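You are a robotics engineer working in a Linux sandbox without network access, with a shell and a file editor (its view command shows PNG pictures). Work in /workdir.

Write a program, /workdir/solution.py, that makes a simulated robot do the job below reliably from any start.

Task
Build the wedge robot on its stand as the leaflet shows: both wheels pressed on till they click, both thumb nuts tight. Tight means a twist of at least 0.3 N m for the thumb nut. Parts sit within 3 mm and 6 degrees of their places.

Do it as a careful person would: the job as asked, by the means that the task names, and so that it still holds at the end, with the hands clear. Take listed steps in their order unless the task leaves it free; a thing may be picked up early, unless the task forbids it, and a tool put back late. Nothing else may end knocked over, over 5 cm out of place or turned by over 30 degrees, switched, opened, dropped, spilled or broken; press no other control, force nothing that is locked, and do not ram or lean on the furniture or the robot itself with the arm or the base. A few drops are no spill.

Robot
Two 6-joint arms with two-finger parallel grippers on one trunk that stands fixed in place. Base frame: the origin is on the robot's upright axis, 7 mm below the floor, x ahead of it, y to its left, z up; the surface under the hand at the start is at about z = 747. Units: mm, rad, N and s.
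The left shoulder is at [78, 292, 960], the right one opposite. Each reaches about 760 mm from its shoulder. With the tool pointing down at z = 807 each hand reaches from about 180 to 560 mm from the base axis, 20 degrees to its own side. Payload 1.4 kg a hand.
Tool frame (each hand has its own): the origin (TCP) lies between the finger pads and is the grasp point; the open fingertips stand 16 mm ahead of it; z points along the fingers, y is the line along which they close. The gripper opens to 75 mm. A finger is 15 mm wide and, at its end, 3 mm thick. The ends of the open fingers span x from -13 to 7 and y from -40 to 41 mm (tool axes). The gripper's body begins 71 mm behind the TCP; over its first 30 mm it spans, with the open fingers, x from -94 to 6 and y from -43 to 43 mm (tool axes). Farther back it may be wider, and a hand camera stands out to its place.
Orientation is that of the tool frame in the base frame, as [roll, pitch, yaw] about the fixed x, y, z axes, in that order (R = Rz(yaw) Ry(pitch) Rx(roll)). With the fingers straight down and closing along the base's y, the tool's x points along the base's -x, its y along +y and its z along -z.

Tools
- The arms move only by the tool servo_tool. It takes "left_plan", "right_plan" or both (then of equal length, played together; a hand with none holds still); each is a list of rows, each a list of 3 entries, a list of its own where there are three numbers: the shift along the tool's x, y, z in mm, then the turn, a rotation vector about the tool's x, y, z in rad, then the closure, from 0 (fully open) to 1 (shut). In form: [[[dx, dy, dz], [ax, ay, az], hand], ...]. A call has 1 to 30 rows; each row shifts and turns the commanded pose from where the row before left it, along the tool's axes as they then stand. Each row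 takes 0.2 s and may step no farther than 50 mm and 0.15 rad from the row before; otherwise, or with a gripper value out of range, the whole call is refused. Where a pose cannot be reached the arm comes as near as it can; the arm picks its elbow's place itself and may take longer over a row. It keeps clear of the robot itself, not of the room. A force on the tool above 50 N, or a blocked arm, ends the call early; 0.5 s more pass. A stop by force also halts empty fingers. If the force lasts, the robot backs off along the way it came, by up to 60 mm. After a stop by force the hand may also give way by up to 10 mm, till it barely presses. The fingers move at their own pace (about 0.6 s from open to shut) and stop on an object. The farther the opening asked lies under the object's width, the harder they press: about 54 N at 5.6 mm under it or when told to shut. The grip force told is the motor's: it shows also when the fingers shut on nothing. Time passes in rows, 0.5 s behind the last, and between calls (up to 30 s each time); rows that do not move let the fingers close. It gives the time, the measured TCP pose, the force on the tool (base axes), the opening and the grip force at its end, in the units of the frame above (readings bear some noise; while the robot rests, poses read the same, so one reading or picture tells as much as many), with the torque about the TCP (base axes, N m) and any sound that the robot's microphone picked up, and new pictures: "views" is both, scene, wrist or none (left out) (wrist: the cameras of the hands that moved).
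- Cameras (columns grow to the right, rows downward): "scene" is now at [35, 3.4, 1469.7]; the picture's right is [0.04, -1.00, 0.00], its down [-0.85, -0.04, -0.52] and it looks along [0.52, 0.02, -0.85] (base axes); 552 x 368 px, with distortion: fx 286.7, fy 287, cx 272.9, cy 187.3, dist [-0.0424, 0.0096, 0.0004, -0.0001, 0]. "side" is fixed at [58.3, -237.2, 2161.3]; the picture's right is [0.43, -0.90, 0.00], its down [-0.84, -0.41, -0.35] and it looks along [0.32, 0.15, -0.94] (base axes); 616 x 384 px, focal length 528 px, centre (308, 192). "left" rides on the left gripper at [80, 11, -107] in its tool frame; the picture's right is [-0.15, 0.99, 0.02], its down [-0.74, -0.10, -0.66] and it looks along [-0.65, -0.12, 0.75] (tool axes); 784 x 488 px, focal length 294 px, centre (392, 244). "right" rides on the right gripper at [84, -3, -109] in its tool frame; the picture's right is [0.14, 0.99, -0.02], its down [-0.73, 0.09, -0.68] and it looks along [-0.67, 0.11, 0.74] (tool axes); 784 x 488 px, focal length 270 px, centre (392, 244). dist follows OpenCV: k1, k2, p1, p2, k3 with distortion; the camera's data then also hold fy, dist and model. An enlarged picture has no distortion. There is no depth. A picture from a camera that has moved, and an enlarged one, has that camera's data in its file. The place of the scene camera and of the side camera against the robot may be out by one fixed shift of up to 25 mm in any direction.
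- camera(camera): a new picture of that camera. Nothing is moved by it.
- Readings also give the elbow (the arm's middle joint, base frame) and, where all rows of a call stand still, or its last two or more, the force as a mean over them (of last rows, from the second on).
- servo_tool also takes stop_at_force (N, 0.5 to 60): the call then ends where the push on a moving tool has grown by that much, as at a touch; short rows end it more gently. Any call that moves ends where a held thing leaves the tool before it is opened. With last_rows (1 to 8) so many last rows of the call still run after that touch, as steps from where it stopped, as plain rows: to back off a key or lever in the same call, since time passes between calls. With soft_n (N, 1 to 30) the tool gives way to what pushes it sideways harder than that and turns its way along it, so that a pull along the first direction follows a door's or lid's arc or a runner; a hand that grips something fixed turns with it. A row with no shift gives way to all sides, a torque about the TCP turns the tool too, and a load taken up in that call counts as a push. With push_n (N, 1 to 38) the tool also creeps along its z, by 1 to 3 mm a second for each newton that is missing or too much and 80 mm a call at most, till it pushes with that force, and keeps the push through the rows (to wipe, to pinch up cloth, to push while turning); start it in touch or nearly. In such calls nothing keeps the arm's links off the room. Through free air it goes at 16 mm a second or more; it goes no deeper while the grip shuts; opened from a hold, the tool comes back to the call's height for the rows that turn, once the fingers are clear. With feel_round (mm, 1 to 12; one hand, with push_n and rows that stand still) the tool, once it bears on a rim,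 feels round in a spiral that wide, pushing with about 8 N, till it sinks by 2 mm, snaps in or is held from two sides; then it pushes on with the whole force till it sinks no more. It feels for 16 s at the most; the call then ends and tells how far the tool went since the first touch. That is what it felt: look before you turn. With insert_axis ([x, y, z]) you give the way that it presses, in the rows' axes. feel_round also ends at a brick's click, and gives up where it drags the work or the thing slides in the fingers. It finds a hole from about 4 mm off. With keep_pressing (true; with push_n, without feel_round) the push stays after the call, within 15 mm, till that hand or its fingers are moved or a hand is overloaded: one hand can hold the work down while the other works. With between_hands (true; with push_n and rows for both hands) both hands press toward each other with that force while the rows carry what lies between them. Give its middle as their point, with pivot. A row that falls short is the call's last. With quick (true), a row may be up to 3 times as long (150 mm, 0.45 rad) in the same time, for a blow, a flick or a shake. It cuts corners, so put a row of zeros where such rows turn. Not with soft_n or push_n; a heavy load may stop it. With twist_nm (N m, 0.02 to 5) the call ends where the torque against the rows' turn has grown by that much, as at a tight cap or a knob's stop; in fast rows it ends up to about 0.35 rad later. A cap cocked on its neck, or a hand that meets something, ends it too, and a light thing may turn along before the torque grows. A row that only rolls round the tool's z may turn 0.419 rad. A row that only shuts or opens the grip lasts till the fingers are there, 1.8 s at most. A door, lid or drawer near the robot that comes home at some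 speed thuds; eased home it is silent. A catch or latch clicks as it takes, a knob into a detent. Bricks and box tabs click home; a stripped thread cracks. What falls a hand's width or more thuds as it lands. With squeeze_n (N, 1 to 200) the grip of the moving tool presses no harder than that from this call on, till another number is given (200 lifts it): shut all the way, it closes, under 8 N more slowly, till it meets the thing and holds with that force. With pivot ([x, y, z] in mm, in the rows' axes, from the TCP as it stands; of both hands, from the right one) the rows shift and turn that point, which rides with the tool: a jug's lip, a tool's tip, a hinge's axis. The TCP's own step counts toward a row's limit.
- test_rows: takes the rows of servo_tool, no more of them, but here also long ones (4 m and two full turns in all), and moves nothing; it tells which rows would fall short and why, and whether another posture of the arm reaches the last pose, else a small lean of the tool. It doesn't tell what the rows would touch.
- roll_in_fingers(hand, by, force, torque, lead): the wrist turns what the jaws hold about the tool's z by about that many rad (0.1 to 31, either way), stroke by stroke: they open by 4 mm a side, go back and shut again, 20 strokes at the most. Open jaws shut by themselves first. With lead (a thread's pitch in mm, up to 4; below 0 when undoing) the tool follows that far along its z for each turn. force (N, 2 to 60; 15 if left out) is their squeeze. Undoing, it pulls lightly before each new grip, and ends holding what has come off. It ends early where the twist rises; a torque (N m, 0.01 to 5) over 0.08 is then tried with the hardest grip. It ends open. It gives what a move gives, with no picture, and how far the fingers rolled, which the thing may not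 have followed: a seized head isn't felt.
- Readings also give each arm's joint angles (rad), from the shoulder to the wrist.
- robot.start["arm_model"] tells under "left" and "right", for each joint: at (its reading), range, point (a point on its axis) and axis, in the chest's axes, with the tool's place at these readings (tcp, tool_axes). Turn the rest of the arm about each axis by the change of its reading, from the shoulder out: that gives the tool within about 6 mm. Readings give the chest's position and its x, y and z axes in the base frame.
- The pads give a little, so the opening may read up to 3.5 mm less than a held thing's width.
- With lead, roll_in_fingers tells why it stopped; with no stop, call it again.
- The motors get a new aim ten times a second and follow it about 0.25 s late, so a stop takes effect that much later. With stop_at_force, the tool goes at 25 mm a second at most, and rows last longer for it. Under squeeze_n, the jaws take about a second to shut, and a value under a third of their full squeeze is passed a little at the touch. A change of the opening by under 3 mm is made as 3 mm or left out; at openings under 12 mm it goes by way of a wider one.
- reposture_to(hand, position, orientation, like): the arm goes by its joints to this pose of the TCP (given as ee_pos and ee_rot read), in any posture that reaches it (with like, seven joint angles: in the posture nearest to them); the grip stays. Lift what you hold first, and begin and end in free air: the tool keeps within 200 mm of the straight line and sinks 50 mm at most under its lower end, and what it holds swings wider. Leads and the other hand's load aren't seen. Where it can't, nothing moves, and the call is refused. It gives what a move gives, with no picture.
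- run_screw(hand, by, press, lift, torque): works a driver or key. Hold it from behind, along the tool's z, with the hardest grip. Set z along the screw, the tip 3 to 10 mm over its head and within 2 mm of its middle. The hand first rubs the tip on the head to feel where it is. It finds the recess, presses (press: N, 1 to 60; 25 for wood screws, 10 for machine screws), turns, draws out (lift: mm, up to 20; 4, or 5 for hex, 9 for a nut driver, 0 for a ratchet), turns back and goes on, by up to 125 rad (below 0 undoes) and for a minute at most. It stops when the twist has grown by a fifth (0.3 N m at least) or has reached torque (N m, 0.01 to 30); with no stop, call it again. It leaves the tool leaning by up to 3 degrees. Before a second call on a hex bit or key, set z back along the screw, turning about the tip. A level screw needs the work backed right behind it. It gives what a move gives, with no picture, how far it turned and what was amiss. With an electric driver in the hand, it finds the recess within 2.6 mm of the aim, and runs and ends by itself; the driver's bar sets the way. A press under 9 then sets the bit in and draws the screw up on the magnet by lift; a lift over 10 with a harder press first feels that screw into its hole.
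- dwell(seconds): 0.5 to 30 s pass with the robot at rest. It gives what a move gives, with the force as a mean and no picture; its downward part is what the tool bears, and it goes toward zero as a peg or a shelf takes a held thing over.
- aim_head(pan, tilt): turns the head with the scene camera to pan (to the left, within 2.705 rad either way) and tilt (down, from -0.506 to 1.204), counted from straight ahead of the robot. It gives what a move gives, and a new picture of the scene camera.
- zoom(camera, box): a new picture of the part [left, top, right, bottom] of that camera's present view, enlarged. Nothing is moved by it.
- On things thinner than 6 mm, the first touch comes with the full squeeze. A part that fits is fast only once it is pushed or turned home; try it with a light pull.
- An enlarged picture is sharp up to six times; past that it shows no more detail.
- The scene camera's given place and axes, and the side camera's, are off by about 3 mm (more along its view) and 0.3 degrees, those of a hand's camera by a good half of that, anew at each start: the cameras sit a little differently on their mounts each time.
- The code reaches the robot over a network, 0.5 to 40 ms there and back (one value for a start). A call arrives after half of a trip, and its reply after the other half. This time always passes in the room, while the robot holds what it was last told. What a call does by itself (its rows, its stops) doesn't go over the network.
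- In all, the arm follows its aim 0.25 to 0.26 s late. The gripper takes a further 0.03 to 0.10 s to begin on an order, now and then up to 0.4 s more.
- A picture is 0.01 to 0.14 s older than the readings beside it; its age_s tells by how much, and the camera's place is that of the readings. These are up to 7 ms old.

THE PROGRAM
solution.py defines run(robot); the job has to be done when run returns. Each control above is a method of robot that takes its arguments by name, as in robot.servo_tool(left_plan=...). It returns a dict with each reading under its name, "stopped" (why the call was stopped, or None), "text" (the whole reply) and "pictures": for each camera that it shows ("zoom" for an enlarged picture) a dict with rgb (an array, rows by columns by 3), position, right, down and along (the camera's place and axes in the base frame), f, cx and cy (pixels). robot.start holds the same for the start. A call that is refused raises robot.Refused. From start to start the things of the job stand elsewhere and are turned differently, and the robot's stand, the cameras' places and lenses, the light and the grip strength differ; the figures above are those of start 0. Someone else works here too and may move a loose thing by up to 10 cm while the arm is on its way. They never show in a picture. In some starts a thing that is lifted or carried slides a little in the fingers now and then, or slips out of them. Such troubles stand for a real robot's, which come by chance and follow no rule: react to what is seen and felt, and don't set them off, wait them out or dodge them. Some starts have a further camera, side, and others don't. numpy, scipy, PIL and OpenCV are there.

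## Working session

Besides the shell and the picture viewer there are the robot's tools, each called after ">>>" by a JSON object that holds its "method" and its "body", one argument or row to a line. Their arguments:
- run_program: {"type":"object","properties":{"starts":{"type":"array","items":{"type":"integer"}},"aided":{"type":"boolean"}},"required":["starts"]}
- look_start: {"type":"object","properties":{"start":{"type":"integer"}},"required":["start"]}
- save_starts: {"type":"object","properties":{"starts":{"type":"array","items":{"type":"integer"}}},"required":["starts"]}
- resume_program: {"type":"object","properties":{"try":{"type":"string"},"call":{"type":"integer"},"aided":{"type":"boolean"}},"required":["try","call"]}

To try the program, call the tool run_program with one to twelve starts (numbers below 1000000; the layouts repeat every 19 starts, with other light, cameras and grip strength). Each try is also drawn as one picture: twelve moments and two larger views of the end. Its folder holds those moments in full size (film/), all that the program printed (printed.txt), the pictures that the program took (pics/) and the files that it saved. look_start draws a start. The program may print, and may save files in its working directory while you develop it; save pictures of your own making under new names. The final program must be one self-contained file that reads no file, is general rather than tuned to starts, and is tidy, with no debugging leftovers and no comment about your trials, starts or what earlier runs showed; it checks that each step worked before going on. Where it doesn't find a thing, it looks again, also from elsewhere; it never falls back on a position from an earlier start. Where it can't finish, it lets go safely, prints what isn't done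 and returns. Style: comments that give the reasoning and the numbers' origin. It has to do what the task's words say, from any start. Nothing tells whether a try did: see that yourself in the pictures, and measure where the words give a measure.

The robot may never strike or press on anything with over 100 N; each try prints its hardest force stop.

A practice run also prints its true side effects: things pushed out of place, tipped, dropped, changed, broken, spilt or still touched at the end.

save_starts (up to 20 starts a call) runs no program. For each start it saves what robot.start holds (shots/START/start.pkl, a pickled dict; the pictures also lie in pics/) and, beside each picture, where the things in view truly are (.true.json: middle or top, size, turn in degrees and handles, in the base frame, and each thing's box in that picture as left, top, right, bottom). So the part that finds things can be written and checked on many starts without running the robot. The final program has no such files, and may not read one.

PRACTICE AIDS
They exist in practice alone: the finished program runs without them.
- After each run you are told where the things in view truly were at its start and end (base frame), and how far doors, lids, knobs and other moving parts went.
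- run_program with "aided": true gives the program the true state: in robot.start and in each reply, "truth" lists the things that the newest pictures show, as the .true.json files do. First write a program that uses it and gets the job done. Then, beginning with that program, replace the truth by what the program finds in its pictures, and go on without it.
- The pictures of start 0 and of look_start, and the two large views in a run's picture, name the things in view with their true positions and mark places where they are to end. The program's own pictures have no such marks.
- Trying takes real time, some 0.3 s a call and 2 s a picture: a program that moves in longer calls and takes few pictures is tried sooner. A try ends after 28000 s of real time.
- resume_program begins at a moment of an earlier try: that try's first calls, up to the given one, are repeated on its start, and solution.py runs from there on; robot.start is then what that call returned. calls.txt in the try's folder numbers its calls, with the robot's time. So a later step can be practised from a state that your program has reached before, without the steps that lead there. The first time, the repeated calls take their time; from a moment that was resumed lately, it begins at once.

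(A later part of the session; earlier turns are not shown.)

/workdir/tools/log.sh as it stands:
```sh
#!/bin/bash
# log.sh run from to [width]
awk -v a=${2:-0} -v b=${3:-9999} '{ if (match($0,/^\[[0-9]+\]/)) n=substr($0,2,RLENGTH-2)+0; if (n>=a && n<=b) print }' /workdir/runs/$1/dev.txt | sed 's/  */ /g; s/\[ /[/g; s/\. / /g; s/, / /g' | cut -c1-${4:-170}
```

>>> {"method": "run_program", "body": {
  "starts": [0,37,2,23],
  "aided": true
}}

```text
start 0: the program ran to its end; ended at 504 s after 274 calls; force stops 0; side effects: none; picture: runs/019_start0/film.png
truly, at the start (base frame, mm): gear motor middle [453.0, 94.0, 766.0], turned 116.0 degrees; gear motor middle [474.0, -191.0, 766.0], turned 36.0 degrees; battery pack middle [311.0, 316.0, 766.0], turned 39.0 degrees; radio receiver middle [305.0, 28.0, 765.0], turned 59.0 degrees; front ramp middle [540.0, 228.0, 771.0], turned -67.0 degrees; top plate middle [602.0, -316.0, 766.0], turned 46.0 degrees; robot wheel middle [346.0, 153.0, 778.0], turned 86.0 degrees; robot wheel middle [413.0, -258.0, 778.0], turned -52.0 degrees; thumb nut middle [468.0, -351.0, 763.0], turned -172.0 degrees; thumb nut middle [477.0, -273.0, 763.0], turned -169.0 degrees; robot chassis middle [478.0, -36.0, 796.0], turned -81.0 degrees; wedge work board middle [468.0, -37.0, 764.0], turned -81.0 degrees
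truly, at the end (base frame, mm): gear motor middle [454.0, 94.0, 766.0], turned 116.0 degrees; gear motor middle [474.0, -191.0, 766.0], turned 36.0 degrees; battery pack middle [311.0, 316.0, 766.0], turned 39.0 degrees; radio receiver middle [305.0, 28.0, 765.0], turned 59.0 degrees; front ramp middle [392.0, -49.0, 786.0], turned -81.0 degrees; top plate middle [476.0, -36.0, 812.0], turned 98.0 degrees; robot wheel middle [346.0, 153.0, 779.0], turned 86.0 degrees; robot wheel middle [413.0, -258.0, 779.0], turned -52.0 degrees; thumb nut middle [469.0, -351.0, 763.0], turned -172.0 degrees; thumb nut middle [537.0, -27.0, 816.0], turned -56.0 degrees; robot chassis middle [477.0, -36.0, 796.0], turned -81.0 degrees; wedge work board middle [468.0, -37.0, 764.0], turned -81.0 degrees; wedge robot leaflet middle [767.0, 102.0, 880.0], turned -81.0 degrees

start 37: the program ran to its end; ended at 629 s after 262 calls; force stops 0; side effects: wedge nut0 is still touched; picture: runs/019_start37/film.png
truly, at the start (base frame, mm): gear motor middle [396.0, 128.0, 768.0], turned 167.0 degrees; gear motor middle [354.0, -144.0, 768.0], turned -35.0 degrees; battery pack middle [393.0, 199.0, 768.0], turned 6.0 degrees; radio receiver middle [286.0, -84.0, 767.0], turned 107.0 degrees; front ramp middle [551.0, 280.0, 773.0], turned -164.0 degrees; top plate middle [438.0, -359.0, 768.0], turned 101.0 degrees; robot wheel middle [316.0, 161.0, 780.0], turned 115.0 degrees; robot wheel middle [287.0, -193.0, 780.0], turned -114.0 degrees; thumb nut middle [297.0, -122.0, 765.0], turned 85.0 degrees; thumb nut middle [298.0, 14.0, 765.0], turned -65.0 degrees; robot chassis middle [397.0, -13.0, 797.0], turned -94.0 degrees; wedge work board middle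 [388.0, -12.0, 766.0], turned -94.0 degrees
truly, at the end (base frame, mm): gear motor middle [396.0, 128.0, 768.0], turned 167.0 degrees; gear motor middle [354.0, -144.0, 768.0], turned -35.0 degrees; battery pack middle [393.0, 199.0, 768.0], turned 6.0 degrees; radio receiver middle [416.0, -207.0, 767.0], turned -1.0 degrees; front ramp middle [314.0, -6.0, 788.0], turned -96.0 degrees; top plate middle [397.0, -13.0, 813.0], turned -96.0 degrees; robot wheel middle [317.0, 161.0, 780.0], turned 115.0 degrees; robot wheel middle [287.0, -193.0, 780.0], turned -114.0 degrees; thumb nut middle [338.0, -8.0, 814.0], turned -26.0 degrees; thumb nut middle [391.0, 315.0, 765.0], turned 149.0 degrees; robot chassis middle [396.0, -13.0, 797.0], turned -96.0 degrees; wedge work board middle [388.0, -12.0, 766.0], turned -94.0 degrees; wedge robot leaflet middle [727.0, -77.0, 882.0], turned -105.0 degrees

start 2: the program ran to its end; ended at 133 s after 63 calls; force stops 0; side effects: none; picture: runs/019_start2/film.png
truly, at the start (base frame, mm): gear motor middle [392.0, 50.0, 757.0], turned 102.0 degrees; gear motor middle [437.0, -214.0, 757.0], turned -100.0 degrees; battery pack middle [358.0, 183.0, 757.0], turned -55.0 degrees; radio receiver middle [388.0, -435.0, 756.0], turned -170.0 degrees; front ramp middle [458.0, 253.0, 762.0], turned -5.0 degrees; top plate middle [524.0, -336.0, 757.0], turned 99.0 degrees; robot wheel middle [287.0, 112.0, 770.0], turned 121.0 degrees; robot wheel middle [341.0, -304.0, 770.0], turned 8.0 degrees; thumb nut middle [363.0, -246.0, 754.0], turned 140.0 degrees; thumb nut middle [244.0, 101.0, 754.0], turned 126.0 degrees; robot chassis middle [419.0, -70.0, 788.0], turned -82.0 degrees;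 wedge work board middle [409.0, -71.0, 755.0], turned -82.0 degrees
truly, at the end (base frame, mm): gear motor middle [392.0, 50.0, 757.0], turned 101.0 degrees; gear motor middle [437.0, -214.0, 757.0], turned -100.0 degrees; battery pack middle [358.0, 183.0, 757.0], turned -55.0 degrees; radio receiver middle [388.0, -435.0, 756.0], turned -170.0 degrees; front ramp middle [452.0, 244.0, 762.0], turned -3.0 degrees; top plate middle [524.0, -336.0, 757.0], turned 99.0 degrees; robot wheel middle [287.0, 112.0, 770.0], turned 121.0 degrees; robot wheel middle [341.0, -304.0, 770.0], turned 8.0 degrees; thumb nut middle [363.0, -246.0, 754.0], turned 140.0 degrees; thumb nut middle [244.0, 101.0, 754.0], turned 126.0 degrees; robot chassis middle [419.0, -70.0, 788.0], turned -82.0 degrees; wedge work board middle [409.0, -71.0, 755.0], turned -82.0 degrees; wedge robot leaflet middle [739.0, -4.0, 870.0], turned -69.0 degrees

start 23: the program ran to its end; ended at 591 s after 296 calls; force stops 0; side effects: the hand isn't clear of wedge nut1; picture: runs/019_start23/film.png
truly, at the start (base frame, mm): gear motor middle [409.0, 137.0, 754.0], turned -118.0 degrees; gear motor middle [419.0, -168.0, 754.0], turned 122.0 degrees; battery pack middle [338.0, 117.0, 754.0], turned -67.0 degrees; radio receiver middle [305.0, -244.0, 753.0], turned -25.0 degrees; front ramp middle [538.0, 145.0, 759.0], turned -110.0 degrees; top plate middle [527.0, -359.0, 754.0], turned -171.0 degrees; robot wheel middle [341.0, 191.0, 767.0], turned -7.0 degrees; robot wheel middle [330.0, -202.0, 767.0], turned 178.0 degrees; thumb nut middle [264.0, -381.0, 751.0], turned 166.0 degrees; thumb nut middle [435.0, 271.0, 751.0], turned -40.0 degrees; robot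 chassis middle [439.0, -8.0, 784.0], turned -92.0 degrees; wedge work board middle [429.0, -8.0, 752.0], turned -92.0 degrees
truly, at the end (base frame, mm): gear motor middle [409.0, 137.0, 754.0], turned -118.0 degrees; gear motor middle [419.0, -168.0, 754.0], turned 122.0 degrees; battery pack middle [338.0, 117.0, 754.0], turned -67.0 degrees; radio receiver middle [305.0, -245.0, 753.0], turned -25.0 degrees; front ramp middle [345.0, -4.0, 775.0], turned -94.0 degrees; top plate middle [432.0, -9.0, 801.0], turned -94.0 degrees; robot wheel middle [341.0, 191.0, 767.0], turned -7.0 degrees; robot wheel middle [330.0, -202.0, 767.0], turned 178.0 degrees; thumb nut middle [264.0, -381.0, 751.0], turned 166.0 degrees; thumb nut middle [495.0, -13.0, 802.0], turned 176.0 degrees; robot chassis middle [433.0, -9.0, 784.0], turned -93.0 degrees; wedge work board middle [429.0, -8.0, 752.0], turned -92.0 degrees; wedge robot leaflet middle [758.0, 96.0, 867.0], turned -85.0 degrees
```

```bash
cd /workdir && for r in 019_start37 019_start23; do n=$(grep strokes runs/$r/dev.txt | sed 's/\[\([0-9]*\).*/\1/'); tools/log.sh $r $((n-6)) | grep -v "identify" | sed 's/chassis/c/; s/chas /c /; s/nut//g' | cut -c1-130; echo; done
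```

```text
[163] gauge [-0 -0.9 3.5 -0.5 -0.8 -0.2]  0.99/144 c 0.89/656 F[-1 1 0.] [338 -9 819] y147 t0 c[397 -12 797] y-93 t0
[167] inspect [0.7 0.3 3.7 0.7 -0.8 119.8]  0.97/191 c 0.90/798 [338 -9 819] y147 t0 c[397 -12 797] y-93 t0
[167] strokes left 0.0 290 520
[170] inspect [0.7 0.2 3.8 0.8 -0.2 120.1]  0.98/193 c 0.91/822 [338 -9 819] y147 t0 c[397 -12 797] y-93 t0
[175] turned 180.0 torque [0.11 0.08 0.03] lag [0.48 -0.45 0.57] 24.1 24.1
[176] gauge [0.3 0.7 3.4 0.3 0.4 3.4]  1.00/142 c 0.90/693 F[1 -1 3.] [337 -8 818] y-33 t0 c[396 -13 797] y-96 t0
[184] turned 360.0 torque [-0.17 -0.02 0.06] lag [0.62 -0.78 0.62] 23.9 23.9
[185] gauge [0.2 0.7 3 0.2 0.6 0.9]  1.00/145 c 0.90/708 F[-0 0 3.] [337 -8 818] y148 t0 c[396 -13 797] y-96 t0
[192] turned 540.0 torque [-0.25 -0.26 -0.02] lag [0.44 -1.17 0.67] 23.9 23.9
[193] gauge [0.3 0.7 2.5 0.1 0.6 0.5]  1.00/144 c 0.90/703 F[0 0 1.] [338 -8 817] y-31 t0 c[396 -13 797] y-96 t0
[200] turned 720.0 torque [0.19 0.01 0.02] lag [0.53 -0.6 0.23] 23.9 23.9
[201] gauge [0.4 0.5 2 0.4 0.5 0.2]  1.00/143 c 0.90/698 F[1 -1 1.] [338 -8 817] y149 t0 c[396 -13 797] y-96 t0
[207] turned 900.0 torque [0.12 0.05 0.05] lag [0.42 -0.23 0.07] 23.9 23.9
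[208] gauge [0.5 0.5 1.5 0.3 0.5 0.2]  1.00/147 c 0.90/695 F[-2 2 0.] [338 -8 816] y-31 t0 c[396 -13 797] y-96 t0
[215] turned 1080.0 torque [-0.19 -0.12 0.04] lag [0.28 -0.47 0.65] 23.9 23.9
[216] gauge [0.6 0.4 0.9 0.3 0.4 0.3]  0.98/147 c 0.90/688 F[-1 0 3.] [338 -8 816] y150 t0 c[396 -13 797] y-95 t0
[222] turned 1260.0 torque [-0.32 -0.28 0.05] lag [-0.1 -0.01 0.52] 23.9 23.9
[223] gauge [0.6 0.3 0.5 0.2 0.3 0.4]  0.98/149 c 0.90/688 F[-2 1 1.] [338 -8 815] y-30 t0 c[397 -13 797] y-95 t0
[230] turned 1440.0 torque [-0.12 -0.13 0.04] lag [-0.13 0.23 -0.21] 23.9 23.9
[231] gauge [0.5 0.1 -0.1 0.2 0.2 0.8]  0.98/152 c 0.90/684 F[-3 0 3.] [338 -8 815] y151 t0 c[397 -13 797] y-95 t0
[238] turned 1620.0 torque [0.13 0.1 0.04] lag [0.26 0.69 -0.13] 24.3 24.3
[239] gauge [0.6 0.1 -0.6 0.2 0.1 2.8]  0.98/149 c 0.90/679 F[-2 -2 4.] [338 -8 814] y-26 t0 c[397 -13 797] y-95 t0
[247] turned 1800.0 torque [0.16 0.08 0.04] lag [0.1 0.97 -0.31] 24.7 24.5
[248] gauge [1.6 0.1 -0.7 0.1 -0 3.9]  0.98/148 c 0.90/677 F[-0 -3 2.] [339 -8 814] y158 t0 c[397 -13 797] y-95 t0
[253] turned 1980.0 torque [0.05 0.05 0.04] lag [-0.05 3.23 -0.55] 23.2 18.1
[254] gauge [6.6 -0.2 -4.1 0.2 -9.9 -9.5]  0.55/168 c 0.84/637 F[-3 -2 5.] [339 -8 814] y9 t0 c[398 -12 797] y-94 t0
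[262] STOP servo_tool stopped in row 13 (left hand): the held thing left the tool; the commanded pose is now the measured one
[262] TEXT stopped in row 13 (left hand): the held thing left the tool; the commanded pose is now the measured one
[262] ~~~^^^^^^^^^^^^^^^^^^^^^^^^^^^^^^^^^^^^^^^^
 File "solution.py" line 1992 in 
 arm.send([arm.pressing(arm.aim_for(tool(a,h-.5)),-2*EZ,arm.hold[:3,3]) for a in arc(y,end)]); total+=y-end
 ~~~~~~~~^^^^^^^^^^^^^^^^^^^^^^^^^^^^^^^^^^^^^^^^^^^^^^^^^^^^^^^^^^^^^^^^^^^^^^^^^^^^^^^^^^^^
 File "solution.py" line 778 in send
 raise Trouble(f"the {self.side} arm was stopped: {reply['stopped']}")
<run_path>.Trouble: the left arm was stopped: stopped in row 13 (left hand): the held thing left the tool; the commanded pose is n


[129] gauge [-0.3 0.1 5.6 0.1 0.6 0.2]  0.89/132 c 0.89/716 F[0 -1 2.] [499 -12 807] y-33 t0 c[437 -9 784] y-93 t0
[133] inspect [0.1 0.2 5.3 -0.1 0.1 60 ]  0.99/171 c 0.90/772 [499 -12 807] y-33 t0 c[437 -9 784] y-93 t0
[133] strokes right 1.0 50 210
[137] inspect [0.8 0.4 5.8 -0.2 0.4 59.8]  0.95/176 c 0.88/936 [499 -12 807] y-33 t0 c[437 -9 784] y-93 t0
[143] turned 120.0 torque [0.04 -0.05 0.04] lag [1.11 0.55 -0.37] 25.2 25.2
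[144] gauge [-0.1 0.2 5.1 0.5 0.2 0.4]  0.96/135 c 0.89/617 F[-1 -1 1.] [499 -13 807] y-153 t0 c[437 -9 784] y-93 t0
[151] turned 240.0 torque [-0.06 -0.01 0.02] lag [1.41 0.49 0.01] 25.2 25.2
[152] gauge [-0.1 0.1 4.7 0.1 0.1 0.7]  0.97/135 c 0.89/611 F[-3 -3 -0.] [498 -13 807] y88 t0 c[436 -9 784] y-93 t0
[159] turned 360.0 torque [0.07 -0.05 0.03] lag [1.13 0.4 -0.15] 25.2 25.2
[160] gauge [-0.9 -0.1 4.6 0.2 0.6 0.4]  0.92/131 c 0.89/615 F[1 -0 0.] [497 -13 806] y-32 t0 c[435 -9 784] y-93 t0
[167] turned 480.0 torque [0.13 -0.05 0.07] lag [1 0.16 -0.22] 25.2 25.2
[168] gauge [-1.1 -0.2 4.3 0 0.7 -0 ]  0.91/133 c 0.88/616 F[-5 -5 -1.] [497 -13 806] y-152 t0 c[435 -9 784] y-94 t0
[175] turned 600.0 torque [0.01 -0.04 0.04] lag [1.44 0.25 -0.09] 25.2 25.2
[176] gauge [-1.1 -0.4 3.9 -0.1 0.6 0.3]  0.95/131 c 0.89/619 F[-1 -2 -1.] [496 -13 806] y88 t0 c[434 -9 784] y-94 t0
[184] turned 720.0 torque [0.06 0.06 -0.02] lag [1.23 0.4 0.07] 25.2 25.2
[185] gauge [-1.2 -0.3 3.6 -0.2 0.6 0.3]  0.92/133 c 0.89/614 F[0 -1 0.] [496 -13 805] y-31 t0 c[434 -9 784] y-94 t0
[192] turned 840.0 torque [0.1 -0.1 0.01] lag [1.08 0.01 0.11] 25.2 25.2
[193] gauge [-1.2 -0.3 3.3 -0 0.4 0.8]  0.95/130 c 0.89/618 F[-2 -1 -0.] [496 -13 805] y-151 t0 c[434 -9 784] y-94 t0
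[201] turned 960.0 torque [0.11 -0.11 0.08] lag [1.03 0.07 -0.21] 25.2 25.2
[202] gauge [-1.4 -0.3 3 0.3 0.6 1.2]  0.98/131 c 0.89/617 F[-5 -4 -1.] [496 -13 805] y90 t0 c[434 -9 784] y-93 t0
[209] turned 1080.0 torque [0.06 0.05 0.03] lag [1.49 0.01 0.29] 25.2 25.2
[210] gauge [-1.9 -0.3 3 -0 1 0.4]  0.86/131 c 0.89/623 F[-1 -0 2.] [496 -13 804] y-29 t0 c[434 -9 784] y-94 t0
[217] turned 1200.0 torque [0 0.02 0 ] lag [1.25 0.27 0.1 ] 25.2 25.2
[218] gauge [-1 -0.3 2.2 -0 0.5 0.7]  0.92/133 c 0.90/607 F[-2 -2 0.] [496 -13 804] y-149 t0 c[434 -9 784] y-94 t0
[225] turned 1320.0 torque [-0.07 0.05 0.03] lag [1.58 0.75 -0.22] 25.2 25.2
[226] gauge [-1.1 -0.2 2 0.2 0.6 0.5]  0.93/135 c 0.89/614 F[-2 -1 -0.] [496 -13 804] y92 t0 c[434 -9 784] y-94 t0
[233] turned 1440.0 torque [0.04 0.05 0.02] lag [1.28 0.65 0.07] 25.2 25.2
[234] gauge [-1.1 -0.3 1.6 -0.2 0.7 0.6]  0.88/133 c 0.90/609 F[-0 -1 2.] [496 -13 803] y-27 t0 c[434 -9 784] y-94 t0
[242] turned 1560.0 torque [0.02 -0.05 0.06] lag [1.52 0.65 -0.14] 25.2 25.4
[243] gauge [-1.4 -0.3 1.5 -0.1 0.7 0.5]  0.92/132 c 0.90/608 F[-2 -1 1.] [496 -13 803] y-147 t0 c[434 -9 784] y-94 t0
[250] turned 1680.0 torque [0.02 0 0 ] lag [1.46 0.53 -0.19] 25.2 25.2
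[251] gauge [-1.2 -0.2 0.9 0.1 0.7 0.6]  0.92/137 c 0.90/608 F[1 1 1.] [495 -13 803] y93 t0 c[434 -9 784] y-94 t0
[258] turned 1800.0 torque [0 0.03 0.03] lag [1.35 0.52 -0.01] 25.2 25.4
[259] gauge [-0.1 1 0.8 -0.3 0.6 0.8]  0.95/129 c 0.87/590 F[-1 -1 1.] [495 -13 802] y-26 t0 c[433 -9 784] y-94 t0
[266] turned 1920.0 torque [0.07 -0.05 0.04] lag [1.65 0.86 -0.33] 25.2 25.4
[267] gauge [-0.2 1.2 0.4 0.2 0.8 0.2]  0.88/134 c 0.88/588 F[-1 -2 -1.] [495 -13 802] y-146 t0 c[433 -9 784] y-94 t0
[275] step 0 [-0.23 0.26 -0.01] yaw 0.1 24.7
[276] gauge [0 -1.2 0.6 -0.4 -0.7 -0.2]  0.89/130 c 0.75/883 F[3 2 2.] [494 -13 802] y-146 t0 c[432 -9 784] y-93 t0
[277] step 3 [-0.24 0.25 0.05] yaw 2.52 24.7
[278] step 6 [-0.23 0.15 0.02] yaw 5.5 24.7
[279] step 9 [-0.2 0.19 0.03] yaw 7.9 24.7
[280] step 12 [-0.25 0.29 0.01] yaw 11.26 24.7
[281] gauge [-0.2 -0.9 0.6 0.1 -0.5 -11.8]  0.86/129 c 0.86/735 F[4 3 1.] [494 -13 802] y-158 t0 c[432 -9 784] y-94 t0
[282] step 15 [-0.26 0.04 -0.01] yaw 13.86 24.7
[283] step 18 [-0.21 0.16 -0.01] yaw 16.35 24.7
[284] step 21 [-0.2 0.24 0.05] yaw 19.38 24.7
[285] step 24 [0.07 -0.07 0.04] yaw 22.07 24.7
[286] gauge [-0.4 -0.4 0.6 1.1 -0.3 -22.4]  0.88/129 c 0.89/706 F[1 1 0.] [494 -13 802] y-169 t0 c[432 -9 784] y-94 t0
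[287] step 27 [0.1 -0.29 0.01] yaw 24.56 24.7
[288] step 30 [-0.01 -0.1 0.04] yaw 27.29 24.7
[289] step 33 [0.11 -0.1 0.01] yaw 30.23 24.7
[290] step 36 [0.02 0.1 0.02] yaw 33.04 24.7
[291] gauge [-0.2 -0.3 0.5 0.9 0.1 -34.4]  0.91/129 c 0.96/739 F[2 1 0.] [494 -13 802] y179 t0 c[433 -9 784] y-94 t0
[292] step 39 [0.22 -0.18 0.04] yaw 35.52 24.7
[296] inspect [0.2 -0.5 0.3 0.6 0.1 -37.2]  1.00/171 c 0.90/803 [495 -13 802] y176 t0 c[433 -9 784] y-93 t0
```

```bash
cd /workdir && cat runs/*/dev.txt | grep TEXT | sed 's/^[^T]*TEXT//; s/[0-9.]\+/N/g' | sort | uniq -c | sort -rn | cut -c1-300 | head -12; tools/log.sh 019_start0 110 | grep -v "identify\|gauge\|turned\|step" | head; tools/log.sh 019_start2 55 | head -5
```

```text
     26  right hand out of reach, approached as far as the arm can: row N (row N: joint N at its end (N is at the shoulder); short by N mm and N rad)
      3  stopped in row N (left hand): the held thing left the tool; the commanded pose is now the measured one
      2  right hand out of reach, approached as far as the arm can: row N (row N: joint N, N at its end (N is at the shoulder); short by N mm and N rad)
      2  left hand out of reach, approached as far as the arm can: row N (row N: the arm would meet the other arm; short by N mm and N rad)
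      2  heard: snap
      1  the right tool went since the first touch: [N, -N, N]
      1  the right tool went since the first touch: [N, -N, -N]
      1  stopped in row N (right hand): the torque grew by the amount asked; the commanded pose is now the measured one
[111] take True width 24.2
[122] inspect [0.5 -0.1 5.2 -0 -0.3 120.3] nut 0.97/173 chas 0.95/827 nut[535 -28 818] y-141 t0 chassis[475 -36 796] y-82 t0
[122] strokes right 2.25 50 180
[124] inspect [0.3 0.1 4.8 -0 -0.4 120.5] nut 0.99/165 chas 0.94/833 nut[535 -28 818] y-141 t0 chassis[475 -36 796] y-82 t0
[274] inspect [-0.3 0.9 3.5 -0 2.4 -38.8] nut 0.90/172 chas 1.00/509 nut[537 -27 816] y-56 t0 chassis[477 -36 796] y-81 t0
[56] check True ramp@[452 255 760.] faced True ramp 0.88/1097
[62] take True width 13.4
[63] STOP servo_tool stopped in row 4 (left hand): the held thing left the tool; the commanded pose is now the measured one
[63] TEXT stopped in row 4 (left hand): the held thing left the tool; the commanded pose is now the measured one
[63] s + [b] + straight(b goal 15) + [goal] **options)
```

```bash
cd /workdir && tools/log.sh 019_start0 125 215 | grep -v "identify" | sed 's/chassis/c/; s/chas /c /; s/nut//g' | cut -c1-130
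```

```text
[128] turned 60.0 torque [0.03 0 0.02] lag [1.4 0.7 -0.5] 25.0 25.0
[129] gauge [0.3 -0.3 5 -0.1 -0.1 0.9]  0.90/129 c 0.84/606 F[-1 -1 -0.] [535 -30 818] y159 t0 c[475 -37 796] y-83 t0
[135] turned 120.0 torque [0.03 -0.08 0.03] lag [1.16 0.92 -0.65] 24.6 24.6
[136] gauge [0.4 -0.1 4.7 0.1 -0.3 -0.5]  0.93/134 c 0.84/608 F[-1 -2 2.] [534 -30 818] y98 t0 c[474 -37 796] y-83 t0
[142] turned 180.0 torque [0.07 -0.06 0.03] lag [1.26 0.65 -0.28] 25.0 25.0
[143] gauge [-0.5 -0.1 4.9 -0.3 -0.1 0.2]  0.91/129 c 0.84/619 F[-1 -2 -0.] [534 -29 818] y38 t0 c[474 -37 796] y-83 t0
[149] turned 240.0 torque [0.03 -0.01 0.01] lag [1.23 0.72 -0.58] 24.6 24.6
[150] gauge [-0.7 0.1 4.7 -0.1 -0.1 -0.3]  0.93/133 c 0.84/615 F[-1 -2 2.] [533 -29 818] y-22 t0 c[473 -37 796] y-83 t0
[156] turned 300.0 torque [0 -0.05 0.02] lag [1.09 0.48 -0.38] 24.6 24.6
[157] gauge [-0.5 0.2 4.4 -0.2 -0.2 0.2]  0.92/133 c 0.85/610 F[-1 -2 0.] [533 -30 817] y-82 t0 c[473 -37 796] y-83 t0
[163] turned 360.0 torque [0.12 -0.08 0.06] lag [1.08 0.66 -0.58] 24.6 24.6
[164] gauge [-0.9 0.3 4.4 -0.1 -0.1 -0.3]  0.89/133 c 0.84/616 F[-2 -2 1.] [533 -30 817] y-142 t0 c[473 -37 796] y-83 t0
[171] turned 420.0 torque [-0.09 0.08 0.06] lag [1.65 0.6 -0.05] 25.0 25.0
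[172] gauge [-1.4 0.2 4.4 -0.3 0 -0 ]  0.89/131 c 0.85/624 F[-2 -0 0.] [533 -30 817] y158 t0 c[473 -37 796] y-83 t0
[179] turned 480.0 torque [0.08 -0.08 0.01] lag [0.99 0.16 -0.21] 24.6 24.6
[180] gauge [-1 0.4 4.1 0.6 -0.5 1.3]  0.95/132 c 0.84/618 F[-1 -1 1.] [533 -30 817] y98 t0 c[473 -37 796] y-83 t0
[188] turned 540.0 torque [0.04 -0.02 0.02] lag [1.28 -0 -0.07] 25.0 25.0
[189] gauge [-1.9 0.5 4.4 -0.2 0.2 1.5]  0.87/127 c 0.85/642 F[3 3 1.] [535 -30 817] y40 t0 c[475 -37 796] y-83 t0
[195] turned 600.0 torque [-0.04 -0.04 0.06] lag [1.82 0.48 -0.32] 24.6 24.6
[196] gauge [-1.1 0.5 4 -0.2 0.2 -0.4]  0.88/133 c 0.85/609 F[-4 -2 2.] [536 -29 817] y-20 t0 c[476 -37 796] y-83 t0
[204] turned 660.0 torque [0.09 0.05 0.05] lag [1.45 0.61 -0.32] 24.6 24.6
[205] gauge [-0.8 0.6 3.7 -0 -0.2 0.3]  0.92/135 c 0.84/603 F[2 1 0.] [536 -29 816] y-80 t0 c[475 -37 796] y-83 t0
[211] turned 720.0 torque [0.06 0.06 0.02] lag [1.2 0.66 -0.41] 25.0 25.0
[212] gauge [-1.4 0.5 3.8 -0.5 0.1 -0.3]  0.96/127 c 0.84/618 F[-2 -2 1.] [536 -29 816] y-140 t0 c[476 -36 796] y-83 t0
```

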